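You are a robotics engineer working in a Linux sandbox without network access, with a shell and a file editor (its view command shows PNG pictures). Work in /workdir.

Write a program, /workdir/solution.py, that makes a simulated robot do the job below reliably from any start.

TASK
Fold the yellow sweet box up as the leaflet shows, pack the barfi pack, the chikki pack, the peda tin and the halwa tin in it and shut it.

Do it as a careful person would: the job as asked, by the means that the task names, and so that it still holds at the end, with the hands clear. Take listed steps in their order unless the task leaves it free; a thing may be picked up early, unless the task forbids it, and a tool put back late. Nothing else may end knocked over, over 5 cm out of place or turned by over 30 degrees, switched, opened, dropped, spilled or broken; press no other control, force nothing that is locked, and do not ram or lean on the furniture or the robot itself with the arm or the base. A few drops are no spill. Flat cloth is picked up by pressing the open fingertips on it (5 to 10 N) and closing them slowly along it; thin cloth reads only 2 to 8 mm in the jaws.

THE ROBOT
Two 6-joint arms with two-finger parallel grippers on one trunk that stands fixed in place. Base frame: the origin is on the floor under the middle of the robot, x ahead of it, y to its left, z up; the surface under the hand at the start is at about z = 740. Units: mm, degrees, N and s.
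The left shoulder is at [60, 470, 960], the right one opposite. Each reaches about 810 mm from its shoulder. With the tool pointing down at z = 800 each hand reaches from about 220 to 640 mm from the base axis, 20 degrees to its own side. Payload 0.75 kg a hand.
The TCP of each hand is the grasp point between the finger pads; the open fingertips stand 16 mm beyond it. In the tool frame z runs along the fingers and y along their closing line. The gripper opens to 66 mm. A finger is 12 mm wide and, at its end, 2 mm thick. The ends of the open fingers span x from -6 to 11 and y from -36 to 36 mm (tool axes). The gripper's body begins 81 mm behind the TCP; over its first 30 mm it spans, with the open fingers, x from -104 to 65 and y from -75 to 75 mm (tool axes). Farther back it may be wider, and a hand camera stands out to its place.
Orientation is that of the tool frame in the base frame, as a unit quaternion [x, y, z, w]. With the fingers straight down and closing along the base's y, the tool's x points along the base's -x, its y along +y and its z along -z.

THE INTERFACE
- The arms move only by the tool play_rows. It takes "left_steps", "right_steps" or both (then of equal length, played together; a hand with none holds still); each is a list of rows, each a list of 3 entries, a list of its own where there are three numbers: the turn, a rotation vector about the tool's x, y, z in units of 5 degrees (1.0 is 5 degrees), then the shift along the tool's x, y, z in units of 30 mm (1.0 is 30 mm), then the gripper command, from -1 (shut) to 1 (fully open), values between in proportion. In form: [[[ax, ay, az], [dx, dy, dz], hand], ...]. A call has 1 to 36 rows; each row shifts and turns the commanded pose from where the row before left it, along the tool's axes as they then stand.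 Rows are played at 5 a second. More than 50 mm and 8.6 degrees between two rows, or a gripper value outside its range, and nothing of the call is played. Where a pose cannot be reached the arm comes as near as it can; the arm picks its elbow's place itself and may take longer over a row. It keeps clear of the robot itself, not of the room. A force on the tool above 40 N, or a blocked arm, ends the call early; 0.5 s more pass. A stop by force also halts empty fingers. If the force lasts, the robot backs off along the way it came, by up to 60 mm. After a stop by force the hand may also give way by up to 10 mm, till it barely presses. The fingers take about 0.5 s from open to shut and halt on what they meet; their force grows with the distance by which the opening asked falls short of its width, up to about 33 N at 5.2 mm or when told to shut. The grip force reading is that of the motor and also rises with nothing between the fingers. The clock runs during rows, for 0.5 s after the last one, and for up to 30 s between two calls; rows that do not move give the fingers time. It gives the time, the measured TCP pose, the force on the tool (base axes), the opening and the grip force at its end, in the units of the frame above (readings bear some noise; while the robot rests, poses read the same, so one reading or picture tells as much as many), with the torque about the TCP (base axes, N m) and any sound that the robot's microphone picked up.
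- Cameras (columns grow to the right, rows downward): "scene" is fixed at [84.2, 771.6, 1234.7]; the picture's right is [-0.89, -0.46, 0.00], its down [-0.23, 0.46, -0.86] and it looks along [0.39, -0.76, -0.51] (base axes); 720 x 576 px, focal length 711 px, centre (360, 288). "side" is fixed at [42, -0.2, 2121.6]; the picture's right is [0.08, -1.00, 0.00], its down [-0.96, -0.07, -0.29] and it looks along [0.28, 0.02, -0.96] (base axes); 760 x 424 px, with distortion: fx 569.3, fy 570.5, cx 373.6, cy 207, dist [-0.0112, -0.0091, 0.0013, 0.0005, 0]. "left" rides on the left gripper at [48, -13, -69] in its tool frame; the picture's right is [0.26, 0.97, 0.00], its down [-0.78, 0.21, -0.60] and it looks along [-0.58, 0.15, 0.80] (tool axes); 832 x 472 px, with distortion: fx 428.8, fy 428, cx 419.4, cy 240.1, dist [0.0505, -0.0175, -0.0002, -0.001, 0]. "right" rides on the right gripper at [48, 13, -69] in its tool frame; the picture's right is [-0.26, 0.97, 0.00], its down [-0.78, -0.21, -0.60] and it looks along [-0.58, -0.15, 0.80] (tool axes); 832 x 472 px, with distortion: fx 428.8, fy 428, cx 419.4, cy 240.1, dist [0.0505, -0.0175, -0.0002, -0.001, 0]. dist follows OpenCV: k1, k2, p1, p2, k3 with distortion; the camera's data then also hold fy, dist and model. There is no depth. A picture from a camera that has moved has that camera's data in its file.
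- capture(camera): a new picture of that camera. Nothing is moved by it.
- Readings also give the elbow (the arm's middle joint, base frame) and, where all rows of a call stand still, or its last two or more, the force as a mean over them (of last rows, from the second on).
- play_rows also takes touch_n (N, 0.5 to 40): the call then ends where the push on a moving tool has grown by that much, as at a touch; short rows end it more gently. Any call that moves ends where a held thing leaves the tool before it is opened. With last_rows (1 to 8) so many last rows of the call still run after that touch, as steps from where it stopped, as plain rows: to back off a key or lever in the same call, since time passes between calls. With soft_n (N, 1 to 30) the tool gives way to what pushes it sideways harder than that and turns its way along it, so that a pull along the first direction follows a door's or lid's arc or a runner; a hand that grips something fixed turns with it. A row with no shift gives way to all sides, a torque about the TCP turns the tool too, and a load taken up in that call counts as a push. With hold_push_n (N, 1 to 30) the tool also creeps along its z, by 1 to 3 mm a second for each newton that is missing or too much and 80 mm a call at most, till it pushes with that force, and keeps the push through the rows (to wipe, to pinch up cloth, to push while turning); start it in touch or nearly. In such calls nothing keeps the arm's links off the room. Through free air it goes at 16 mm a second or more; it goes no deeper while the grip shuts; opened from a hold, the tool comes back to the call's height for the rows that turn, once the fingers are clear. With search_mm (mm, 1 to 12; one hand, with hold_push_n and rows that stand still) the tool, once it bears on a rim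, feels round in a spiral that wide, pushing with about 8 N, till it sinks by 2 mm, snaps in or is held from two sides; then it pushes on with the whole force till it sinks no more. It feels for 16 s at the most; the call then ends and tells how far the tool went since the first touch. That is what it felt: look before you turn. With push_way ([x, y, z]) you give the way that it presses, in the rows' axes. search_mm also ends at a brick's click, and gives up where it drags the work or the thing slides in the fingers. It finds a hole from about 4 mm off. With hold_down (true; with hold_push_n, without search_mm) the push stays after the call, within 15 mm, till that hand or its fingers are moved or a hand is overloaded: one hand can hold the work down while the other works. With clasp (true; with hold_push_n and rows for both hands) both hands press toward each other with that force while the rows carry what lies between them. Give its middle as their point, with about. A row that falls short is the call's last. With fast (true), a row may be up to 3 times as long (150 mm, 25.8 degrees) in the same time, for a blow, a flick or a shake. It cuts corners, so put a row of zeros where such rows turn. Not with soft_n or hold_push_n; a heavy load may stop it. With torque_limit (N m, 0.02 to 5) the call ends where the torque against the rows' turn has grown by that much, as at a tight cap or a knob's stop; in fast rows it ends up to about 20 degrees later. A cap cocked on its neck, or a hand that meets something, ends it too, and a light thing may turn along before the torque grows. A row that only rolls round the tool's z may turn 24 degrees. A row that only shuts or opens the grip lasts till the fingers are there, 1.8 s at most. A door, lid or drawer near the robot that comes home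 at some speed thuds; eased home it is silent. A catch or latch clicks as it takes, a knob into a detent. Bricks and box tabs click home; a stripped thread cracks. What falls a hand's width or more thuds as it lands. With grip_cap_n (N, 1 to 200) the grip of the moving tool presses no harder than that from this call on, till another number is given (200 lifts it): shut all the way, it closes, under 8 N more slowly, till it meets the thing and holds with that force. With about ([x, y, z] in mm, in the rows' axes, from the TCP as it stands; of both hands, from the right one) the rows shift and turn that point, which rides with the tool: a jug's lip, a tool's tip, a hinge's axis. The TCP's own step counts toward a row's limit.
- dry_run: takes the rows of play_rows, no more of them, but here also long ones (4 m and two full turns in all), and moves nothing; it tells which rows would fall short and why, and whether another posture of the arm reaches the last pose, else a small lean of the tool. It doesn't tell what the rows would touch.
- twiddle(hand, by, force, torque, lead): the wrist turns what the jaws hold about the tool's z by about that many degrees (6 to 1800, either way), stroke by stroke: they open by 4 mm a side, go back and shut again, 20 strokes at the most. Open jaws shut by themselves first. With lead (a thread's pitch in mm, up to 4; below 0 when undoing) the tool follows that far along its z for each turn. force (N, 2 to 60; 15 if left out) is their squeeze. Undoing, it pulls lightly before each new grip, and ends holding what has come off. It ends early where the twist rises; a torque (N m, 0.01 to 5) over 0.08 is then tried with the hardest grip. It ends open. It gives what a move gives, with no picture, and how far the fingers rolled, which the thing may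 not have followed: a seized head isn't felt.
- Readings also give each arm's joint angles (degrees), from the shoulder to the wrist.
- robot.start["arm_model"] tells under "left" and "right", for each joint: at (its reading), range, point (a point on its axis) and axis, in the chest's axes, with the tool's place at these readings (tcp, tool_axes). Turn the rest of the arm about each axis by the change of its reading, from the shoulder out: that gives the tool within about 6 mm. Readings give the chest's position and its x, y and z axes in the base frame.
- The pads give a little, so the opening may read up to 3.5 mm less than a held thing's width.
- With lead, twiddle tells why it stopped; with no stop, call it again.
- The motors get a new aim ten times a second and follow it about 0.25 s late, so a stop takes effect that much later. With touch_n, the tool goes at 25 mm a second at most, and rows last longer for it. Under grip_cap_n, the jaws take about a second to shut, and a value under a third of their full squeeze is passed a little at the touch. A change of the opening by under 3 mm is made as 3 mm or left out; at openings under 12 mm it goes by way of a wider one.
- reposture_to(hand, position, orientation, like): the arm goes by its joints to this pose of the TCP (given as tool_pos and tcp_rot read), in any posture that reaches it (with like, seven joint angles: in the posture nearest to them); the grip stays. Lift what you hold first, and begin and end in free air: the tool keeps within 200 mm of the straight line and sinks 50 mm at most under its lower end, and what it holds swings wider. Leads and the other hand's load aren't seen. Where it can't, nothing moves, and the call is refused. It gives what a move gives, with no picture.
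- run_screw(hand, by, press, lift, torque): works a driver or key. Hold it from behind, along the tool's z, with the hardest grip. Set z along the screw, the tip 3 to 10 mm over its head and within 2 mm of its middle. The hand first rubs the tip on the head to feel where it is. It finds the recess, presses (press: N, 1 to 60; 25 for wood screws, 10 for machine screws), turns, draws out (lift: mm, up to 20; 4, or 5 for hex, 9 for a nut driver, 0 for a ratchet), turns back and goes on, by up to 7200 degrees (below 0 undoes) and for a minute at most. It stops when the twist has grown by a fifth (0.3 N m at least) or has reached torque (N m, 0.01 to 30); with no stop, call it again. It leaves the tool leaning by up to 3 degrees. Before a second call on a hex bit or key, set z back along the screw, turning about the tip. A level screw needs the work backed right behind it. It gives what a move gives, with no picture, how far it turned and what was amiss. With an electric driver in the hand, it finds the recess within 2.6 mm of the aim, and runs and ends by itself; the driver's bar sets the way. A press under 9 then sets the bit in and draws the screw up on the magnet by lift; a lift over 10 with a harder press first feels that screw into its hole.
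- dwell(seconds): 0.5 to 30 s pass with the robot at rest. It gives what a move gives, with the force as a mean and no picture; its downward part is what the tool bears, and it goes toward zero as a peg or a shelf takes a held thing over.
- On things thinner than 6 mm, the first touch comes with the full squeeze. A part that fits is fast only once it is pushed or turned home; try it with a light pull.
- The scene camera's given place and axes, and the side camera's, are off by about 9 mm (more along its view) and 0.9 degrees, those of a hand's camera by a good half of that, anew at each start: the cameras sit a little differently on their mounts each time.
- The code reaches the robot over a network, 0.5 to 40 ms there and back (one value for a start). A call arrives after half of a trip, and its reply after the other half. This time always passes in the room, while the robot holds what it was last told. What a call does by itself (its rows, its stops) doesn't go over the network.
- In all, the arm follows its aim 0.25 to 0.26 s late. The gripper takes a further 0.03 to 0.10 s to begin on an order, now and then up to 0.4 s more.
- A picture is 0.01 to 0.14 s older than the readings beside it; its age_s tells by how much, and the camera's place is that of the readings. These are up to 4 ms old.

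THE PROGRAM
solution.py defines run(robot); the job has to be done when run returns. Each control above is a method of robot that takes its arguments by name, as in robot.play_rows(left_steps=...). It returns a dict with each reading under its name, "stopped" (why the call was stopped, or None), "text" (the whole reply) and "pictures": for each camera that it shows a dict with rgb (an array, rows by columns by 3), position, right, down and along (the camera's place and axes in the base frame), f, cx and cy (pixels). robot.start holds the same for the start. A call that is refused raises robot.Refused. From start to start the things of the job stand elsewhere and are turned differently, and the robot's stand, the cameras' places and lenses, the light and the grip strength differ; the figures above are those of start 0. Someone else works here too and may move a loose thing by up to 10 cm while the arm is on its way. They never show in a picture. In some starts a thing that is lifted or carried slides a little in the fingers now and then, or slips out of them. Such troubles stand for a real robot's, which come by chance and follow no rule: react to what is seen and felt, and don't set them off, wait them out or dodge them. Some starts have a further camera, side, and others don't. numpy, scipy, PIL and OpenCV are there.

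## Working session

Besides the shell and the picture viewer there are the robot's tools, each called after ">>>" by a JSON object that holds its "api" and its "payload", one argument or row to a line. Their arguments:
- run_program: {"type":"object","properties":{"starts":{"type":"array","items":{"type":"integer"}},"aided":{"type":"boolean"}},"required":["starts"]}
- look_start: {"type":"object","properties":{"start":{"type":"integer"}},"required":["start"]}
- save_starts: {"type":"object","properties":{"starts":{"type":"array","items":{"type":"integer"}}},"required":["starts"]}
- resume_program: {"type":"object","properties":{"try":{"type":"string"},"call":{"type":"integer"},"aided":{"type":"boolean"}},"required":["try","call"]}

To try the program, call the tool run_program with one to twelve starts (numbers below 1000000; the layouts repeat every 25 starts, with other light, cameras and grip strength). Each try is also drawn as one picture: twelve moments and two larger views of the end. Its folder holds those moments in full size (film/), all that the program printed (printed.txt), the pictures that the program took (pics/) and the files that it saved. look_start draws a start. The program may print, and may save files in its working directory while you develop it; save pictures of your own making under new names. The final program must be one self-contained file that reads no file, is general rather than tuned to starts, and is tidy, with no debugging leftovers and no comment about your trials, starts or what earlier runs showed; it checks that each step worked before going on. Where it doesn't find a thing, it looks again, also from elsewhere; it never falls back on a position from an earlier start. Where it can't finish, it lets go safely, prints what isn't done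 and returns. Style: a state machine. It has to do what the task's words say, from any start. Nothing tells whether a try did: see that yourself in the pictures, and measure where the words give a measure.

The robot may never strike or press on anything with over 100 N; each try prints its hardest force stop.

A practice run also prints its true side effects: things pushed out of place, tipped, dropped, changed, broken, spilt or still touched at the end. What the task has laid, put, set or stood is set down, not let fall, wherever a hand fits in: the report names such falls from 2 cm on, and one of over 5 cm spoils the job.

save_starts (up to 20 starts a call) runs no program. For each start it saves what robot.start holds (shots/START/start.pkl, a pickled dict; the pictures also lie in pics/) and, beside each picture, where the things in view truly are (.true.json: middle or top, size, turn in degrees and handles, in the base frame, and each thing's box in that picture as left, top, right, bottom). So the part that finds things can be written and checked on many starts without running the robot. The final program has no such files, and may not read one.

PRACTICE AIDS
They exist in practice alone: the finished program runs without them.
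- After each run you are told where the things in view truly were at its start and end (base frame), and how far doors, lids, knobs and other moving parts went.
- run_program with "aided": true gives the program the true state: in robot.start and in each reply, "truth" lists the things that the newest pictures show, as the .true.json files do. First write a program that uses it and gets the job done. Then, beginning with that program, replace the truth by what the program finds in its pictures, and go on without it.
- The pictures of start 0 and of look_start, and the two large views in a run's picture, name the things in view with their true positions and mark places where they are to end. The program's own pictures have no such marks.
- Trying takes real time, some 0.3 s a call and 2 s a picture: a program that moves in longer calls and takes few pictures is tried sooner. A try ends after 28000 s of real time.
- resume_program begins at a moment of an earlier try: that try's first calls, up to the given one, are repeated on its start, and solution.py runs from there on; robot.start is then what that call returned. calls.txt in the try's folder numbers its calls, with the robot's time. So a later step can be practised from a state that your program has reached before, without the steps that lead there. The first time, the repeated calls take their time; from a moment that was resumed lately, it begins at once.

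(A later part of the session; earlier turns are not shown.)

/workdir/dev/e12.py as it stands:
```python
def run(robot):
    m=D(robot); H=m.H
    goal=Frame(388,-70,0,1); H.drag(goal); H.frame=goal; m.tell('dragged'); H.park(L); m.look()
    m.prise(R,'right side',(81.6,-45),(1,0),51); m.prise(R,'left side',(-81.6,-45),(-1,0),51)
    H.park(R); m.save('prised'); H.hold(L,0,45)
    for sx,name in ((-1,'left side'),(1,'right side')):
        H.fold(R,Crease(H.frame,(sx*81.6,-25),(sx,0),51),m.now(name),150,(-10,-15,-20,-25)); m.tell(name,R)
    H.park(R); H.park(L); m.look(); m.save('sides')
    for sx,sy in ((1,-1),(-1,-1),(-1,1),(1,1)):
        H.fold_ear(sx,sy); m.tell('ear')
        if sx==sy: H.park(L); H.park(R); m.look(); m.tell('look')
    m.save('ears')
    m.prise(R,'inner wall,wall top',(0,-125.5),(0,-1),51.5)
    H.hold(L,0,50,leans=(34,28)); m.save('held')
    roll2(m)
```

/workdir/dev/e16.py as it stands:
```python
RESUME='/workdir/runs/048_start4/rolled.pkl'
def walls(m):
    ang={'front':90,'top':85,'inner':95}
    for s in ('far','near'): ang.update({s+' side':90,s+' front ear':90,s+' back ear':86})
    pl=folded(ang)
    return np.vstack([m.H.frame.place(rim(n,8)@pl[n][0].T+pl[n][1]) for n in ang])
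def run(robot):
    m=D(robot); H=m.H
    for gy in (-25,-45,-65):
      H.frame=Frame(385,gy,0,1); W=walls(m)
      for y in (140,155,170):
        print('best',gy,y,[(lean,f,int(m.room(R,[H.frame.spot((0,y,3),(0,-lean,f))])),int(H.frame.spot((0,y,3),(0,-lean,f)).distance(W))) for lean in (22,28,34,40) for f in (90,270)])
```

```bash
cd /workdir; ls; ls dev src; wc -l src/*.py dev/x3.py dev/r2.py dev/e12.py dev/e16.py; cat dev/mk.sh
```

```text
dev
pics
runs
shots
solution.py
src
start0
v
dev:
base0.py
cam0.py
e0.py
e1.py
e10.py
e11.py
e12.py
e13.py
e14.py
e15.py
e16.py
e2.py
e3.py
e4.py
e5.py
e6.py
e7.py
e8.py
e9.py
fit0.py
g.py
jfit.py
k0.py
kin.py
lay.py
mk.sh
mock.py
mont.py
p1.py
p2.py
r2.py
reach.py
truth.py
x2.py
x3.py
x_motion.py

src:
a_geom.py
b_arm.py
c_rig.py
d_box.py
f_hands.py
   61 src/a_geom.py
  163 src/b_arm.py
  155 src/c_rig.py
   57 src/d_box.py
  198 src/f_hands.py
   62 dev/x3.py
   33 dev/r2.py
   15 dev/e12.py
   12 dev/e16.py
  756 total
#!/bin/sh
cd /workdir && cat src/a_geom.py src/b_arm.py src/c_rig.py src/d_box.py src/f_hands.py dev/x3.py $(for f in $1; do echo dev/$f.py; done) > solution.py && python3 dev/mock.py ${2:-4} | grep -E '!|ROW|best|pick'
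exit 0
```

```bash
cd /workdir; cat src/a_geom.py src/b_arm.py src/c_rig.py
```

```text
import numpy as np
import cv2
from scipy.spatial.transform import Rotation

TABLE = 740.0
HANDS = ("left", "right")
SIGN = {"left": -1, "right": 1}
DOWN = np.diag([-1.0, 1.0, -1.0])
UP = np.array([0.0, 0.0, 1.0])
BENCH = 172.0           # the hands keep ahead of this x, clear of the robot's own stand


class Trouble(Exception):
    """The job cannot go on."""


class Stopped(Exception):
    """The robot broke off a move."""


def other(hand):
    return HANDS[1 - HANDS.index(hand)]


# ---------------------------------------------------------------- geometry

def rot_y(a):
    c, s = cos(a), sin(a)
    return np.array([[c, 0, s], [0, 1, 0], [-s, 0, c]])


def rot_z(a):
    c, s = cos(a), sin(a)
    return np.array([[c, -s, 0], [s, c, 0], [0, 0, 1]])


def rot(vector):
    """Rotation matrix of a rotation vector in degrees."""
    return cv2.Rodrigues(np.radians(np.asarray(vector, float)))[0]


def rot_vector(matrix):
    return np.degrees(Rotation.from_matrix(matrix).as_rotvec())


def cos(a):
    return np.cos(np.radians(a))


def sin(a):
    return np.sin(np.radians(a))


def wrap(a):
    return (a + 180.0) % 360.0 - 180.0


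def attitude(lean_x, lean_y, facing):
    """Fingers down, the body leaning towards +x and +y, the camera side at the bearing 'facing'."""
    return rot([-lean_y, lean_x, 0]) @ rot_z(facing - 180.0) @ DOWN


# ---------------------------------------------------------------- arms

UPPER, FORE, TO_TCP, TO_TIP = 305.94, 300.0, 199.7, 215.7
STIFFNESS = np.array([130.0, 250.0, 230.0, 35.0, 80.0, 15.0])       # N m per radian

# The hand as boxes (low and high corner) in tool axes, from the point between the fingertips.
HAND_BOXES = np.array([[(-30, -75, -122), (24, 75, -92)],           # rail
                       [(20, -28, -102), (66, 28, -74)],            # camera
                       [(-104, -28, -156), (-30, 28, -104)],        # housing
                       [(-33, -33, -245), (33, 33, -122)]], float)  # motor and wrist
# A finger's sections: distance from its end, half width, inner and outer face.
FINGER = np.array([(0, 6, 0, 2), (20, 12, 2, 11), (40, 18, 3.5, 21), (55, 25, 5, 26), (70, 30, 6, 29), (92, 24, 8, 29)], float)


def finger_points(opening, side, sections=FINGER):
    return np.array([(x * half, side * (opening / 2 + y), -back) for back, half, inner, outer in sections
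                     for x in (-1, 1) for y in (inner, outer)])


def hand_points(opening):
    """Points spread over the hand's outside, in tool axes."""
    points = [finger_points(opening, -1), finger_points(opening, 1)]
    for low, high in HAND_BOXES:
        grid = [np.linspace(a, b, int((b - a) / 30) + 2) for a, b in zip(low, high)]
        points.append(np.stack(np.meshgrid(*grid), -1).reshape(-1, 3))
    return np.vstack(points)


def distance_to_hand(points, tip, tool, opening):
    """Distance of each point from a hand at that pose; 0 or less inside it."""
    p = (points - tip) @ tool
    middle, half = HAND_BOXES.mean(1), (HAND_BOXES[:, 1] - HAND_BOXES[:, 0]) / 2
    gaps = np.abs(p[:, None] - middle) - half
    body = (np.linalg.norm(np.maximum(gaps, 0), axis=2) + np.minimum(gaps.max(2), 0)).min(1)
    back, across = -p[:, 2], np.abs(p[:, 1]) - opening / 2
    width, inner, outer = (np.interp(back, FINGER[:, 0], FINGER[:, k]) for k in (1, 2, 3))
    gaps = np.c_[np.abs(p[:, 0]) - width, np.maximum(inner - across, across - outer), np.maximum(-back, back - 92)]
    return np.minimum(body, np.linalg.norm(np.maximum(gaps, 0), axis=1) + np.minimum(gaps.max(1), 0))


def shoulder(hand):
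    return np.array([60.0, -470.0 * SIGN[hand], 960.0])


def forward(hand, q):
    """Wrist point, tool axes, elbow point and joint axes at the joint angles q."""
    s = SIGN[hand]
    waist = rot_z(s * q[0])
    elbow = shoulder(hand) + waist @ rot_y(q[1]) @ [60.0, 0, 300.0]
    fore = waist @ rot_y(q[1] + q[2])
    rolled = fore @ rot_z(s * q[3])
    tool = rolled @ rot_y(q[4]) @ rot_z(s * q[5])
    axes = np.array([[0, 0, s], waist[:, 1], waist[:, 1], s * fore[:, 2], rolled[:, 1], s * tool[:, 2]])
    return elbow + FORE * fore[:, 2], tool, elbow, axes


def inverse(hand, wrist, tool, near=None):
    """Joint angles for a wrist point and tool axes; a point too far off is pulled into reach."""
    s = SIGN[hand]
    d = wrist - shoulder(hand)
    length = np.linalg.norm(d)
    bearing, slope = np.degrees(np.arctan2(d[1], d[0])), np.degrees(np.arccos(d[2] / length))
    length = np.clip(length, 60.0, UPPER + FORE - 0.5)
    upper = slope - np.degrees(np.arccos((UPPER ** 2 + length ** 2 - FORE ** 2) / (2 * UPPER * length)))
    fore = slope + np.degrees(np.arccos((FORE ** 2 + length ** 2 - UPPER ** 2) / (2 * FORE * length)))
    w = (rot_z(bearing) @ rot_y(fore)).T @ tool
    q = np.array([s * bearing, upper - 11.31, fore - upper + 11.31,
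                  s * np.degrees(np.arctan2(w[1, 2], w[0, 2])),
                  np.degrees(np.arccos(np.clip(w[2, 2], -1, 1))),
                  s * np.degrees(np.arctan2(w[2, 1], -w[2, 0]))])
    if near is not None:
        other = np.r_[q[:3], wrap(q[3] + 180), -q[4], wrap(q[5] + 180)]
        if np.abs(other - near).sum() < np.abs(q - near).sum():
            return other
    return q


def joint_room(q):
    """How far the joints are from their ends, from the stretched arm and from the straight wrist."""
    return min(2 * (68 - q[1]), q[2] - 28, 168 - abs(q[3]), 1.5 * (q[4] - 10), 1.5 * (120 - q[4]), 1.5 * (170 - abs(q[5])))


def gravity_torque(hand, q):
    wrist, tool, elbow, axes = forward(hand, q)
    top = shoulder(hand)
    moments = [0.8 * (elbow - top) / 2 + 0.7 * ((elbow + wrist) / 2 - top) + wrist + 90 * tool[:, 2] - top,
               0.7 * (wrist - elbow) / 2 + wrist + 90 * tool[:, 2] - elbow, 90 * tool[:, 2], 90 * tool[:, 2]]
    return np.array([0.0] + [9.81e-3 * (m[0] * a[1] - m[1] * a[0]) for m, a in zip(moments, axes[1:5])] + [0.0])


class Arm:
    """One arm: what it reads, where it truly is, and the rows that bring its fingertips to a pose."""

    def __init__(self, hand, reading):
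        self.hand = hand
        self.errors = np.zeros(16)      # joint offsets (6), camera shift (3) and turn (3), sag (4)
        self.lead_up = np.array([0.17, 0.45, 0.55, 0.1, 0.0, 0.15])
        self.lead_down = np.array([-0.08, -1.08, -0.12, -0.15, -0.33, -0.2])
        self.going_up = np.zeros(6, bool)
        self.run = np.zeros(6)          # how far each joint has gone since it last turned back
        self.opening = reading[hand + "_width"]
        self.lost = False               # the robot has changed the commanded pose by itself
        self.read(reading)
        self.adopt()

    def read(self, reading):
        listed = np.array(reading[self.hand + "_joint angles"], float)[[0, 1, 3, 4, 5, 6]]
        self.read_tool = Rotation.from_quat(reading[self.hand + "_tcp_rot"]).as_matrix()
        self.read_tcp = np.array(reading[self.hand + "_tool_pos"], float)
        self.q = listed
        self.width = reading[self.hand + "_width"]
        self.squeeze = reading[self.hand + "_gripper_force"]
        self.force = np.array(reading[self.hand + "_wrist_force"], float)

    def adopt(self):
        """Take the pose as it is read for the commanded one, as the robot does after a stop."""
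        self.commanded = (self.read_tcp, self.read_tool)
        self.aim, self.push = self.q.copy(), np.zeros(3)

    def deviation(self, q, errors=None):
        errors = self.errors if errors is None else errors
        return errors[:6] + np.r_[0, errors[12:16], 0] * gravity_torque(self.hand, q)

    def tip(self, q=None):
        """True place of the point between the fingertips, and the true tool axes."""
        q = self.q if q is None else q
        wrist, tool, _, _ = forward(self.hand, q + self.deviation(q))
        return wrist + TO_TIP * tool[:, 2], tool

    def joints_for(self, tip, tool, near=None):
        true = inverse(self.hand, tip - TO_TIP * tool[:, 2], tool, near)
        return true - self.deviation(true - self.errors[:6])

    def strain(self, q, force):
        """How far the soft joints must be commanded past q for the fingertips to push with that force."""
        wrist, tool, elbow, axes = forward(self.hand, q)
        levers = wrist + TO_TIP * tool[:, 2] - np.array([shoulder(self.hand)] * 2 + [elbow] + [wrist] * 3)
        return np.degrees(np.cross(axes, levers) @ force / 1000 / STIFFNESS)

    def row(self, q, opening, push):
        """The row that takes the joints on to q, leading each by what its friction holds it back."""
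        strain = self.strain(q, push)
        change = np.where(np.abs(q - self.aim) > 0.03, q - self.aim, strain - self.strain(q, self.push))
        going_up = np.where(np.abs(change) > 0.03, change > 0, self.going_up)
        self.run = np.where(going_up == self.going_up, self.run, 0) + np.abs(q - self.aim)
        self.going_up = going_up
        lead = np.where(going_up, self.lead_up, self.lead_down) + strain
        lead[1] -= 0.12 * (gravity_torque(self.hand, q)[1] - 6.5)
        self.push = push
        wrist, tool, _, _ = forward(self.hand, q + lead)
        old_tcp, old_tool = self.commanded
        shift, turn = old_tool.T @ (wrist + TO_TCP * tool[:, 2] - old_tcp), rot_vector(old_tool.T @ tool)
        part = 1 / max(1.0, np.linalg.norm(shift) / 49, np.linalg.norm(turn) / 8.5)
        self.commanded = (old_tcp + old_tool @ shift * part, old_tool @ rot(turn * part))
        self.aim, self.opening = q, opening
        return [(turn * part / 5).tolist(), (shift * part / 30).tolist(), float(np.clip(opening / 33.0 - 1, -1, 1))]

    def learn(self, gain):
        """After a move through free air, correct the leads by what the joints have missed."""
        miss = np.clip(self.aim - self.q, -1.0, 1.0) * np.where(self.run > 1.5, gain, 0.0)
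        self.lead_up = self.lead_up + miss * np.where(self.going_up, 1.0, 0.6)
        self.lead_down = self.lead_down + miss * np.where(self.going_up, 0.6, 1.0)


class Spot:
    """Where a hand is to be: the point between its fingertips, its axes, its opening and its push (N)."""

    def __init__(self, tip, tool, opening, push=(0.0, 0.0, 0.0)):
        self.tip, self.tool, self.opening = np.asarray(tip, float), tool, float(opening)
        self.push = np.asarray(push, float)

    def but(self, shift=(0, 0, 0), opening=None, push=None):
        return Spot(self.tip + shift, self.tool, self.opening if opening is None else opening,
                    self.push if push is None else push)

    def towards(self, end, part):
        turn = rot_vector(self.tool.T @ end.tool)
        return Spot(self.tip + (end.tip - self.tip) * part, self.tool @ rot(turn * part),
                    self.opening + (end.opening - self.opening) * part, self.push + (end.push - self.push) * part)

    def rows_to(self, end, step):
        turn = np.linalg.norm(rot_vector(self.tool.T @ end.tool))
        return int(max(np.linalg.norm(end.tip - self.tip) / step, turn / 5, np.linalg.norm(end.push - self.push) / 8,
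                       abs(end.opening - self.opening) / 25)) + 1

    def points(self):
        return self.tip + hand_points(self.opening) @ self.tool.T

    def distance(self, points):
        return distance_to_hand(points, self.tip, self.tool, self.opening).min()


class Rig:
    """Both arms: moves them through spots and keeps their readings."""

    def __init__(self, robot):
        self.robot = robot
        self.reply = robot.start
        self.arms = {hand: Arm(hand, robot.start) for hand in HANDS}

    def aimed(self, hand):
        arm = self.arms[hand]
        return Spot(*arm.tip(arm.aim), arm.opening, arm.push)

    def actual(self, hand):
        arm = self.arms[hand]
        return Spot(*arm.tip(), arm.width)

    def line_steps(self, paths, step):
        """Joint angles, opening and push, row by row, for hands that pass through their spots in time together."""
        spots = {hand: [self.aimed(hand)] + list(path) for hand, path in paths.items()}
        steps = {hand: [] for hand in paths}
        for k in range(max(len(path) for path in paths.values())):
            legs = {hand: (path[min(k, len(path) - 1)], path[min(k + 1, len(path) - 1)]) for hand, path in spots.items()}
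            count = max(start.rows_to(end, step) for start, end in legs.values())
            for hand, (start, end) in legs.items():
                arm = self.arms[hand]
                for i in range(1, count + 1):
                    spot = start.towards(end, i / count)
                    q = arm.joints_for(spot.tip, spot.tool, steps[hand][-1][0] if steps[hand] else arm.aim)
                    steps[hand].append((q, spot.opening, spot.push))
        return steps

    def joint_steps(self, hand, spot):
        arm = self.arms[hand]
        change = arm.joints_for(spot.tip, spot.tool) - arm.aim
        count = int(max(np.linalg.norm(spot.tip - self.aimed(hand).tip) / 30, np.abs(change[3:]).sum() / 7,
                        np.abs(change[:3]).sum() / 4)) + 1
        return [(arm.aim + change * i / count, spot.opening, spot.push) for i in range(1, count + 1)]

    def play(self, steps, free=False, **options):
        count = max(len(path) for path in steps.values()) + 1
        for first in range(0, count, 36):
            rows = {hand + "_steps": [self.arms[hand].row(*path[min(i, len(path) - 1)])
                                      for i in range(first, min(count, first + 36))] for hand, path in steps.items()}
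            self.note(self.robot.play_rows(**rows, **options))
            if self.reply["stopped"] or "out of reach" in self.reply["text"]:
                for arm in self.arms.values():
                    arm.adopt()
                    arm.lost = True
                raise Stopped(self.reply["stopped"] or "a pose was out of reach")
        for hand in steps:
            if free and not self.arms[hand].lost:
                self.arms[hand].learn(0.3)

    def move(self, paths, step=20.0, free=False, **options):
        self.play(self.line_steps(paths, step), free, **options)

    def go(self, hand, *spots, **options):
        self.move({hand: spots}, **options)

    def rise(self, hand, height):
        """Stop pushing, then go straight up until the fingertips are that high above the table."""
        spot = self.aimed(hand).but(push=(0, 0, 0))
        if spot.tip[2] < TABLE + height - 5:
            self.go(hand, spot, spot.but(UP * (TABLE + height - spot.tip[2])))

    def travel(self, spots):
        """Through free air, joint by joint."""
        self.play({hand: self.joint_steps(hand, spot) for hand, spot in spots.items()}, free=True)
        for hand in spots:
            arm = self.arms[hand]
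            if arm.lost:
                tcp, tool = arm.commanded
                self.note(self.robot.reposture_to(hand=hand, position=tcp.tolist(),
                                                  orientation=Rotation.from_matrix(tool).as_quat().tolist()))
                arm.lost = False

    def room(self, hand, spots, others=()):
        """The least that the spots leave to the joints' ends, the table, the stand and the other hand."""
        arm, least = self.arms[hand], np.inf
        for spot in spots:
            points = spot.points()
            least = min(least, joint_room(arm.joints_for(spot.tip, spot.tool)), points[48:, 2].min() - TABLE - 8,
                        points[:, 0].min() - BENCH, *(spot.distance(body) - 5 for body in others))
        return least

    def choose(self, hand, spots_for, choices, others=None):
        """The earliest of the choices whose spots leave ample room, else the one that leaves most."""
        others = [self.aimed(other(hand)).points()] if others is None else others
        best = (-np.inf, None)
        for choice in choices:
            room = self.room(hand, spots_for(choice), others)
            if room > best[0]:
                best = (room, choice)
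            if room > 12:
                break
        return best[1]

    def wait(self, seconds):
        self.note(self.robot.dwell(seconds=seconds))

    def note(self, reply):
        self.reply = reply
        for arm in self.arms.values():
            arm.read(reply)


class Frame:
    """The box's frame on the table: x across it away from the robot, y towards the lid, z up."""

    def __init__(self, x, y, yaw, lid_side):
        self.origin = np.array([x, y, TABLE])
        self.yaw, self.lid_side = yaw, lid_side
        self.axes = rot_z(yaw) @ np.diag([1.0, lid_side, 1.0])

    def place(self, points):
        return self.origin + np.asarray(points, float) @ self.axes.T

    def local(self, points):
        return (points - self.origin) @ self.axes

    def tool(self, lean_x, lean_y, facing):
        return rot_z(self.yaw) @ attitude(lean_x, lean_y * self.lid_side, facing * self.lid_side)

    def spot(self, point, pose, opening=0.0, push=(0, 0, 0)):
        return Spot(self.place(point), self.tool(*pose), opening, self.axes @ push)
```

```bash
cd /workdir; cat src/d_box.py src/f_hands.py
```

```text
# ---------------------------------------------------------------- the box

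def mirrored(outline):
    return [(-x, y) for x, y in outline]


def whole(half):
    return half + mirrored(half)[::-1]


def list_panels():
    """Each panel's parent, a point of its crease, the way out from the crease, and its outline on the flat blank."""
    panels = {
        "base": (None, (0, 0), (1, 0), whole([(81.6, -71.6), (81.6, 71.6)])),
        "front": ("base", (0, -71.6), (0, -1), whole([(81.1, -71.6), (81.1, -122.6)])),
        "top": ("front", (0, -122.6), (0, -1), whole([(77.2, -122.6), (77.2, -129.4)])),
        "inner": ("top", (0, -129.4), (0, -1),
                  whole([(77, -129.4), (75, -177), (60, -177), (59, -180), (28, -180), (27, -177)])),
        "back": ("base", (0, 71.6), (0, 1), whole([(81.1, 71.6), (81.1, 122.6)])),
        "lid": ("back", (0, 122.6), (0, 1), whole([(77.1, 122.6), (77.1, 255.6)])),
        "flap": ("lid", (0, 255.6), (0, 1), whole([(72, 255.6), (66, 297.8)]))}
    for name, s in (("far", 1), ("near", -1)):
        for part, parent, (x, y), (dx, dy), outline in (
                ("side", "base", (81.6, 0), (1, 0), [(81.6, -68.2), (132.6, -68.2), (132.6, 68.2), (81.6, 68.2)]),
                ("front ear", name + " side", (107, -68.2), (0, -1),
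                 [(84, -68.2), (84, -127.1), (120, -127.1), (130.4, -107), (130.4, -68.2)]),
                ("back ear", name + " side", (107, 68.2), (0, 1),
                 [(84, 68.2), (84, 125.4), (120, 125.4), (130.4, 107), (130.4, 68.2)]),
                ("wing", "lid", (77.1, 204), (1, 0),
                 [(77.1, 127), (88, 131), (99, 140), (110, 156), (119.6, 178), (119.6, 232), (77.1, 249)])):
            panels[name + " " + part] = (parent, (s * x, y), (s * dx, dy), outline if s > 0 else mirrored(outline))
    return panels


PANELS = list_panels()
CARD = 3.0


def folded(angles):
    """For each panel, the turn and the shift that take it from the flat blank to its place in the box's frame."""
    places = {}
    for name, (parent, point, out, _) in PANELS.items():
        turn, shift = places[parent] if parent else (np.eye(3), np.zeros(3))
        pivot = np.array([*point, CARD / 2])
        own = rot(np.array([out[1], -out[0], 0.0]) * angles.get(name, 0.0))
        places[name] = (turn @ own, shift + turn @ (pivot - own @ pivot))
    return places


def rim(name, step):
    """Points along a panel's outline, on the flat blank."""
    corners = np.array(PANELS[name][3], float)
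    points = [np.linspace(a, b, int(np.linalg.norm(b - a) / step) + 1, endpoint=False)
              for a, b in zip(corners, np.roll(corners, -1, 0))]
    return np.c_[np.vstack(points), np.full(sum(map(len, points)), CARD / 2)]


# ---------------------------------------------------------------- handwork

class Crease:
    """A crease that lies on the table, and the hand's spots for turning the flap beyond it."""

    def __init__(self, frame, point, out, length):
        self.frame, self.length = frame, length
        self.point, self.out = np.array([*point, 0.0]), np.array([*out, 0.0])
        self.slant, self.facing = 0, 0

    def poses(self, slants):
        """Slants along the crease, with either facing that closes the fingers across it."""
        return [(slant, facing) for slant in slants for facing in ((270, 90) if self.out[0] else (180, 0))]

    def posed(self, pose):
        self.slant, self.facing = pose
        return self

    def tool(self, lean):
        frame = self.frame
        slant = (0, self.slant) if self.out[0] else (self.slant, 0)
        return rot(frame.axes @ np.cross(UP, self.out) * frame.lid_side * lean) @ frame.tool(*slant, self.facing)

    def along(self, angle):
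        return cos(angle) * self.out + sin(angle) * UP

    def pinch(self, turn, span, opening, height, force=0.0):
        """The inner fingertip on the card short of the crease, the outer one 'span' from it, turned up about it."""
        inner = self.point - (62 - self.length) * self.out + height * UP
        return Spot(self.frame.place(inner + span / 2 * self.along(turn)), self.tool(-turn), opening, (0, 0, -force))

    def behind(self, angle, radius, lean, opening=66.0, press=0.0, drive=0.0, deeper=0.0):
        """The outer fingertip behind the flap at that angle, pressing towards the crease and driving it on."""
        frame, tool = self.frame, self.tool(lean)
        radial, normal = self.along(angle), self.along(angle + 90)
        finger = frame.place(self.point + 1.5 * UP + radius * radial - 1.5 * normal) + deeper * tool[:, 2]
        across = tool[:, 1] * np.sign(tool[:, 1] @ frame.axes @ self.out)
        return Spot(finger - opening / 2 * across, tool, opening, frame.axes @ (drive * normal - press * radial))


class Hands:
    """What the two hands do to the box. 'front' is the hand on the front wall's side, 'back' the other."""

    def __init__(self, rig, frame):
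        self.rig, self.frame = rig, frame
        self.front, self.back = ("right", "left") if frame.lid_side > 0 else ("left", "right")

    def end(self, hand):
        return 1 if hand == self.back else -1

    def approach(self, hand, spot, height=85.0):
        """Over the box to above the spot, and down to it."""
        rig = self.rig
        rig.rise(hand, height)
        rig.travel({hand: spot.but(UP * max(0.0, TABLE + height - spot.tip[2]), push=(0, 0, 0))})
        if spot.tip[2] < TABLE + height:
            rig.go(hand, spot, free=True)

    def park(self, hand):
        end = self.end(hand)
        self.approach(hand, Spot((390, end * self.frame.lid_side * 210, TABLE + 130), DOWN, self.rig.arms[hand].opening))

    def hold(self, hand, x, y, force=17.0, leans=(28, 34, 22, 40)):
        """Press the card down on the table with the shut fingers, leaning out of the other hand's way."""
        rig, end = self.rig, self.end(hand)
        poses = [(0, end * lean, facing) for lean in leans for facing in (180 + 90 * end, 180 - 90 * end)]
        pose = rig.choose(hand, lambda pose: [self.frame.spot((x, y, z), pose) for z in (3, 85)], poses, [])
        self.approach(hand, self.frame.spot((x, y, 13), pose))
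        rig.go(hand, self.frame.spot((x, y, 3), pose), self.frame.spot((x, y, 3), pose, push=(0, 0, -force)), step=5)

    def brace(self, hand, side):
        """Take a side by its faces, and keep it upright and the box down."""
        rig, end = self.rig, self.end(hand)

        def spot(pose, x, z, opening, force=0):
            return self.frame.spot((side * x, end * (12 + 0.5 * z), z), pose, opening, (0, 0, -force))

        poses = [(side * 9, end * lean, facing) for lean in (28, 34, 22) for facing in (180 + 90 * end, 180 - 90 * end)]
        pose = rig.choose(hand, lambda pose: [spot(pose, 93, 85, 56), spot(pose, 88, 26, 56)], poses, [])
        self.approach(hand, spot(pose, 93, 70, 56))
        rig.go(hand, spot(pose, 86, 26, 56), spot(pose, 83, 26, 0), spot(pose, 83, 26, 0), spot(pose, 86, 26, 0, 12), step=12)

    def unbrace(self, hand):
        spot = self.rig.aimed(hand).but(push=(0, 0, 0))
        self.rig.go(hand, spot, spot.but(opening=50), spot.but(-70 * spot.tool[:, 2], 50))

    def drag(self, goal):
        """Slide the flat blank to the goal with the fingertips of both hands."""
        rig, start = self.rig, self.frame
        holds = {self.back: ((0, 150), (0, 12, 90)), self.front: ((0, -60), (0, -15, 270))}

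        def spots(frame, hand, height, push=(0, 0, 0)):
            return frame.spot((*holds[hand][0], height), holds[hand][1]).but(push=push)

        rig.travel({hand: spots(start, hand, 85) for hand in HANDS})
        rig.move({hand: [spots(start, hand, 13)] for hand in HANDS}, free=True)
        rig.move({hand: [spots(start, hand, 3), spots(start, hand, 3, -9 * UP)] for hand in HANDS}, 5)
        paths = {}
        for hand in HANDS:
            height = rig.actual(hand).tip[2] - TABLE
            way = spots(goal, hand, 0).tip - spots(start, hand, 0).tip
            push = 3.5 * way / max(np.linalg.norm(way), 1.0) - 5 * UP
            paths[hand] = [spots(start, hand, height, push), spots(goal, hand, height, push)]
        rig.move(paths, 8)
        rig.move({hand: [rig.actual(hand).but(UP * z, opening=0) for z in (0, 15, 85)] for hand in HANDS}, 15)

    def prise(self, hand, crease):
        """Raise a flat flap: pinch its edge against the card beside the crease and turn the hand."""
        rig, arm = self.rig, self.rig.arms[hand]
        inside, tilt, top, force = 62 - crease.length, 3.0, 45.0, 21.0
        crease.posed(rig.choose(hand, lambda pose: [crease.posed(pose).pinch(turn, 66, 66, 3) for turn in (-6, 20, top)],
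                                crease.poses((0, -5, 5, -10, 10, -15, 15, -20, 20))))
        self.approach(hand, crease.pinch(-tilt, 66, 66, 14))
        rig.go(hand, crease.pinch(-tilt, 66, 66, 3), crease.pinch(-tilt, 66, 66, 3, force), step=5)
        height = rig.actual(hand).tip[2] - TABLE + 2.2
        rig.go(hand, crease.pinch(-tilt, 66, 44, height, force), grip_cap_n=10)
        steps, q = [], arm.aim
        for turn in np.r_[1.5, 4.5, np.arange(9.5, top + tilt, 7)] - tilt:
            span = inside * cos(turn) + np.sqrt(crease.length ** 2 - (inside * sin(turn)) ** 2)
            spot = crease.pinch(turn, span + 4 * max(0, 1 - (turn + tilt) / 15), 44, height, force)
            q = arm.joints_for(spot.tip, spot.tool, q)
            steps.append((q, spot.opening, spot.push))
        rig.play({hand: steps})
        rig.go(hand, crease.pinch(turn, span, 44, height, 8), crease.pinch(turn, 66, 66, height + 2), crease.pinch(turn, 66, 66, height + 12),
               crease.pinch(turn / 2, 66, 66, height + 35), crease.pinch(0, 66, 66, height + 70), grip_cap_n=200)

    def push_up(self, hand, crease, angle, slants, radius):
        """Get a finger behind a flap that stands at that angle, and push it upright."""
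        rig, length = self.rig, crease.length
        depth = min(length * sin(angle) - 1, 22)
        crease.posed(rig.choose(hand, lambda pose: [crease.posed(pose).behind(angle, length + 8, 8, deeper=depth),
                                                    crease.behind(90, radius, 5, 40), crease.behind(135, radius, 15, 40)],
                                crease.poses(slants)))
        self.approach(hand, crease.behind(angle, length + 9, 8, deeper=depth - 7))
        rig.go(hand, crease.behind(angle, length + 8, 8, deeper=depth).but(push=-2 * UP), step=8)
        rig.go(hand, crease.behind(angle, length, 8, press=6, deeper=depth),
               crease.behind(angle + 10, length, 8, press=6, drive=2, deeper=depth),
               crease.behind(max(40, angle + 12), length, 8, press=6, drive=4, deeper=depth + 2),
               crease.behind(max(55, angle + 14), length, 8, press=3, drive=4, deeper=depth + 4),
               crease.behind(max(70, angle + 16), radius, 5, 50, drive=4), step=8)

    def fold(self, hand, crease, angle, to, slants, seconds=8):
        """Push a flap over to the angle 'to' and keep it there, so that the crease sets."""
        rig, radius = self.rig, crease.length - 14
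        self.push_up(hand, crease, angle, slants, radius)
        rig.go(hand, *[crease.behind(a, radius, 5 if a < 130 else 15, 40 if a < 140 else 20, drive=4 if a < 130 else 9)
                       for a in (*range(95, to, 20), to)], step=8)
        rig.tell('over', hand)
        rig.wait(seconds)
        away = crease.behind(0.5 * to, radius + 8, 5)
        rig.go(hand, *[crease.behind(a, radius + 2, 5, 40) for a in range(to - 25, 100, -25)],
               crease.behind(0.5 * to + 15, radius + 4, 5), away, away.but(45 * UP), step=12)

    def fold_ear(self, side, end):
        """Brace the side from within, sweep its ear round and pinch it flat against the side."""
        rig = self.rig
        hand = self.back if end > 0 else self.front

        def spot(pose, x, y, opening, z=26):
            return self.frame.spot((side * (x + opening / 2), end * y, z), pose, opening)

        self.brace(other(hand), side)
        poses = [(lean_x, end * lean_y, facing) for lean_y in (10, 16, 22, 28, 34) for lean_x in (0, -side * 8) for facing in (270, 90)]
        pose = rig.choose(hand, lambda pose: [spot(pose, 125, 90, 0), spot(pose, 108, 108, 0), spot(pose, 42, 60, 64), spot(pose, 77, 36, 12)], poses)
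        self.approach(hand, spot(pose, 125, 90, 0))
        rig.go(hand, spot(pose, 105, 102, 0), spot(pose, 80, 107, 24), spot(pose, 58, 100, 48), spot(pose, 44, 82, 62), spot(pose, 42, 60, 64),
               spot(pose, 46, 38, 58), spot(pose, 66, 36, 32), spot(pose, 77, 36, 12), step=8)
        rig.go(hand, spot(pose, 52, 42, 56), spot(pose, 44, 50, 64), spot(pose, 44, 50, 64, 80),
               spot(pose, 10, 100, 64, 95), step=12)
        self.unbrace(other(hand))

    def roll(self):
        """Push the inner wall over the ears with one finger, and pinch it home against the other."""
        rig, hand = self.rig, self.front

        def spot(pose, y, z, lean, opening, push=(0, 0, 0)):
            middle = (0, y - opening / 2 * cos(lean), z - opening / 2 * sin(lean))
            return self.frame.spot(middle, (pose[0], -lean, pose[1]), opening, push)

        def path(pose):
            return [spot(pose, -160, 58, 22, 48), spot(pose, -105, 72, 22, 48, (0, 2, 0)),
                    spot(pose, -72, 88, 22, 48, (0, 4, 0)), spot(pose, -50, 84, 22, 48, (0, 4, -2)),
                    spot(pose, -36, 70, 22, 48, (0, 3, -4)), spot(pose, -31, 57, 22, 46, (0, 0, -4)),
                    spot(pose, -33, 42, 14, 41, (0, 0, -4)), spot(pose, -42, 29, 6, 32, (0, 0, -3)),
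                    spot(pose, -54, 22, 0, 20), spot(pose, -63, 21, 0, 10)]

        pose = rig.choose(hand, path, [(slant, facing) for slant in (0, 8, -8) for facing in (180, 0)])
        spots = path(pose)
        self.approach(hand, spots[0], 110)
        for k in (3, 6, 8, 10):
            rig.go(hand, *spots[k - (2 if k in (3, 8, 10) else 3):k], step=7)
            rig.tell('roll %d' % k, hand)
        rig.go(hand, spots[-1].but(opening=0), grip_cap_n=25)
        rig.tell('pinch', hand)
        rig.go(hand, spots[-1].but(opening=40), spots[-1].but(70 * UP, 40), grip_cap_n=200)
        rig.tell('off', hand)
```

```bash
cd /workdir; cat dev/x3.py dev/r2.py dev/e12.py dev/e16.py; cat dev/mock.py
```

```text
import pickle, sys, os
np.set_printoptions(precision=1, suppress=True, linewidth=200)
CAL={4:{'left':[-1.05,-0.74,0.38,3.42,-1.08,-1.04,8.62,5.92,-3.16,-0.62,-0.27,-0.02,0.05,0.14,-0.31,-0.44],'right':[0.06,1.54,-1.31,-1.58,0.94,-3.14,4.66,3.91,-8.03,0.04,-0.38,-0.09,-0.07,0.14,-0.44,0.05]}}
L,R='left','right'
def mock(): return 'MOCK' in globals()
class D(Rig):
    def __init__(s,robot):
        Rig.__init__(s,robot); s.T={}; s.was={}; s.heard=''; s.n=0; s.note(robot.start); s.n=0; s.H=None
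        for h in HANDS: s.arms[h].errors=np.array(CAL[4][h])
        f=None
        if 'RESUME' in globals():
            st=pickle.load(open(RESUME,'rb'))
            for h in HANDS: s.arms[h].__dict__.update(st[0][h])
            s.T=dict(st[1]) if mock() else dict(st[1],**s.T); s.n=st[2]
        s.H=Hands(s,s.true_frame())
    def true_frame(s):
        b=s.T['box']; return Frame(b['centre'][0],b['centre'][1],b['yaw'],1)
    def save(s,name):
        pickle.dump(({h:a.__dict__ for h,a in s.arms.items()},s.T,s.n),open(name+'.pkl','wb')); print('saved',name,'after call',s.n)
    def take(s,r):
        s.n+=1
        for t in r.get('truth',[]): s.T[t['name'].replace('yellow sweet box','').strip() or 'box']=t
    def note(s,r):
        Rig.note(s,r); s.take(r)
        if not mock(): open('log.txt','a').write('%d %s %s\n'%(s.n,[sys._getframe(k).f_code.co_name for k in range(3,7) if s.n>1 and len(__import__('inspect').stack(0))>k],' '.join('%s F%s w%.0f g%.0f'%(h[0],a.force.round().astype(int),a.width,a.squeeze) for h,a in s.arms.items())))
        extra=[l for l in r.get('text','').split('\n') if l and not l.startswith(('left_','right_','time_s','chest','truth','stops so far','left joints','right joints'))]
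        s.heard+=' '.join(extra)
        if extra and s.n>1: print(s.n,'>>',[e[:150] for e in extra])
    def look(s,*cams):
        for c in cams or ('scene',): s.take(s.robot.capture(camera=c))
        if not mock(): s.H.frame=s.true_frame()
    def now(s,n,d=15): return s.T.get(n,{'now':d})['now'] if not mock() else d
    def play(s,steps,free=False,**o):
        d=zmin=mg=xmin=1e9
        for i in range(max(len(p) for p in steps.values())):
            T={}
            for h,a in s.arms.items():
                q,op,_=steps[h][min(i,len(steps[h])-1)] if h in steps else (a.aim,a.opening,0)
                T[h]=Spot(*a.tip(q),op); mg=min(mg,joint_room(q))
            for h,g in (HANDS,HANDS[::-1]):
                X=T[h].points(); d=min(d,T[g].distance(X)); zmin=min(zmin,X[48:,2].min()-TABLE); xmin=min(xmin,X[:,0].min())
        if d<8 or zmin<8 or mg<0 or xmin<172: print('  !call %d hands %.0f table %.0f margin %.0f x %.0f'%(s.n+1,d,zmin,mg,xmin),sys._getframe(2).f_code.co_name,sys._getframe(3).f_code.co_name)
        Rig.play(s,steps,free and not mock(),**o)
        if mock():
            for h in steps: s.arms[h].q=s.arms[h].aim.copy()
    def tell(s,tag,*hands):
        A=s.H.frame.axes
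        t=' '.join('%s e%s F%s w%.0f g%.0f'%(h[0],((s.actual(h).tip-s.aimed(h).tip)@A).round().astype(int),(s.arms[h].force@A).round().astype(int),s.arms[h].width,s.arms[h].squeeze) for h in hands)
        b=s.T['box']; ab=lambda n:''.join(w[0] for w in n.split())+('id' if n=='lid' else ''); ch=[]
        for n,x in s.T.items():
            if 'now' in x and abs(x['now']-s.was.get(n,0))>1.5: s.was[n]=x['now']; ch.append('%s=%.0f'%(ab(n),x['now']))
        print(s.n,tag,t,f"box{s.H.frame.local(np.array(b['centre'])).round().astype(int)} y{b['yaw']:.0f} t{b['tilt']}",*ch)
    def free(s,h):
        a=s.actual(h); s.go(h,a.but(UP*8,66),a.but(UP*70,66),grip_cap_n=200)
    def prise(s,h,name,*a):
        for k in range(4):
            try: s.H.prise(h,Crease(s.H.frame,*a))
            except Stopped: s.free(h)
            s.look(); s.tell('prised')
            if sum(s.now(n) for n in name.split(','))>12: break
def roll2(m):
    H=m.H; rig=m; hand=R
    def spot(pose, y, z, lean, opening, push=(0, 0)):
        middle = (28, y - opening / 2 * cos(lean), z - opening / 2 * sin(lean))
        return H.frame.spot(middle, (pose[0], -lean, pose[1]), opening, (0,*push))
    def path(pose):
        P=[spot(pose,-190,4,36,0,(0,-2)), spot(pose,-176,3,36,0,(4,-1))]
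        P+=[spot(pose,-163,26,36,0,(3.5,1)), spot(pose,-140,55,36,0,(4,0)), spot(pose,-118,62,36,0,(4,-2)), spot(pose,-97,72,34,10,(3.5,-3)),
            spot(pose,-77,75,32,28,(2.5,-4)), spot(pose,-58,72,30,44,(1.5,-4)), spot(pose,-49,59,28,50,(0,-6)),
            spot(pose,-45,44,16,43,(1,-5)), spot(pose,-44,29,6,32,(2,-6)), spot(pose,-49,17,0,26,(1,-7)), spot(pose,-55,12,0,19,(0,-5)), spot(pose,-62,10,0,12,(0,-3))]
        return P
    pose = rig.choose(hand, path, [(slant, facing) for slant in (6,0,12) for facing in (180,)]); print('pick',pose)
    P=path(pose)
    H.approach(hand,P[0].but(8*UP,push=(0,0,0)))
    k0=0
    for k in (14,):
        rig.go(hand,*P[k0:k],step=7); k0=k; rig.tell('roll %d'%k,hand)
    rig.go(hand, P[-1].but(opening=0,push=-4*UP), grip_cap_n=12); rig.tell('pinch', hand)
    m.save('rolled0')
    seat(m)
def seat(m):
    H=m.H
    def spot(pose,z,f=0): return H.frame.spot((-58,-69,z),pose,0,(0,0,-f))
    pose=m.choose(L,lambda pose:[spot(pose,55),spot(pose,85)],[(-lx,ly,f) for lx in (15,22,28) for ly in (15,25,32) for f in (270,90,225,45)]); print('pick',pose)
    m.rise(L,75); m.travel({L:spot(pose,78).but(H.frame.axes@(-10,50,0))}); m.go(L,spot(pose,72),free=True)
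    m.go(R,m.aimed(R).but(push=-8*UP))
    m.go(L,spot(pose,58),spot(pose,57,3),step=5); m.tell('touch',L)
    for f in (12,20,24,27,30,33):
        m.go(L,spot(pose,56,f),step=6); m.wait(1); m.tell('press',L,R)
        if 'click' in m.heard: break
    m.go(L,spot(pose,58),spot(pose,80),spot(pose,90).but(H.frame.axes@(0,80,0))); m.tell('lifted',R)
    a=m.aimed(R).but(push=(0,0,0)); m.go(R,a.but(opening=60),a.but(70*UP,60),grip_cap_n=200); m.tell('off',R)
    H.park(R); H.park(L); m.look(); m.tell('end'); m.save('rolled')
def run(robot):
    m=D(robot); H=m.H
    goal=Frame(388,-70,0,1); H.drag(goal); H.frame=goal; m.tell('dragged'); H.park(L); m.look()
    m.prise(R,'right side',(81.6,-45),(1,0),51); m.prise(R,'left side',(-81.6,-45),(-1,0),51)
    H.park(R); m.save('prised'); H.hold(L,0,45)
    for sx,name in ((-1,'left side'),(1,'right side')):
        H.fold(R,Crease(H.frame,(sx*81.6,-25),(sx,0),51),m.now(name),150,(-10,-15,-20,-25)); m.tell(name,R)
    H.park(R); H.park(L); m.look(); m.save('sides')
    for sx,sy in ((1,-1),(-1,-1),(-1,1),(1,1)):
        H.fold_ear(sx,sy); m.tell('ear')
        if sx==sy: H.park(L); H.park(R); m.look(); m.tell('look')
    m.save('ears')
    m.prise(R,'inner wall,wall top',(0,-125.5),(0,-1),51.5)
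    H.hold(L,0,50,leans=(34,28)); m.save('held')
    roll2(m)
RESUME='/workdir/runs/048_start4/rolled.pkl'
def walls(m):
    ang={'front':90,'top':85,'inner':95}
    for s in ('far','near'): ang.update({s+' side':90,s+' front ear':90,s+' back ear':86})
    pl=folded(ang)
    return np.vstack([m.H.frame.place(rim(n,8)@pl[n][0].T+pl[n][1]) for n in ang])
def run(robot):
    m=D(robot); H=m.H
    for gy in (-25,-45,-65):
      H.frame=Frame(385,gy,0,1); W=walls(m)
      for y in (140,155,170):
        print('best',gy,y,[(lean,f,int(m.room(R,[H.frame.spot((0,y,3),(0,-lean,f))])),int(H.frame.spot((0,y,3),(0,-lean,f)).distance(W))) for lean in (22,28,34,40) for f in (90,270)])
"""Offline stand-in that only follows rows; used to check reach and clearance before a real try."""
import sys, pickle, json, glob, numpy as np, os
from scipy.spatial.transform import Rotation as Rot
class Mock:
    class Refused(Exception): pass
    def __init__(s,st,G):
        s.G=G; s.start=pickle.load(open(f'/workdir/shots/{st}/start.pkl','rb')); T={}
        for f in glob.glob(f'/workdir/shots/{st}/pics/*.true.json'):
            for t in json.load(open(f))['things']: T[t['name']]=t
        s.start['truth']=list(T.values()); s.r=dict(s.start)
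        s.cmd={h:(np.array(s.r[h+'_tool_pos']),Rot.from_quat(s.r[h+'_tcp_rot']).as_matrix()) for h in('left','right')}
    def play_rows(s,left_steps=None,right_steps=None,**kw):
        s.r=dict(s.r,text='',truth=[],stopped=None)
        for h,rows in (('left',left_steps),('right',right_steps)):
            p,R=s.cmd[h]
            for a,d,g in rows or []:
                if np.linalg.norm(a)*5>8.6 and not (np.linalg.norm(a[:2])<1e-3) or np.linalg.norm(d)*30>50: print('ROW TOO LONG',h,a,d)
                p=p+R@np.array(d)*30; R=R@Rot.from_rotvec(np.radians(a)*5).as_matrix(); s.r[h+'_width']=33*(g+1)
            s.cmd[h]=p,R; q=s.G['inverse'](h,p-199.7*R[:,2],R)
            s.r[h+'_tool_pos']=p; s.r[h+'_tcp_rot']=Rot.from_matrix(R).as_quat(); s.r[h+'_joint angles']=np.insert(q,2,0)
        return s.r
    def reposture_to(s,**k): return s.r
    def dwell(s,seconds): return s.r
    def capture(s,camera): return {'truth':[],'pictures':{}}
if __name__=='__main__':
    os.chdir('/tmp'); G={}; exec(open('/workdir/solution.py').read(),G); G['MOCK']=True; G['run'](Mock(int(sys.argv[1]),G))
```

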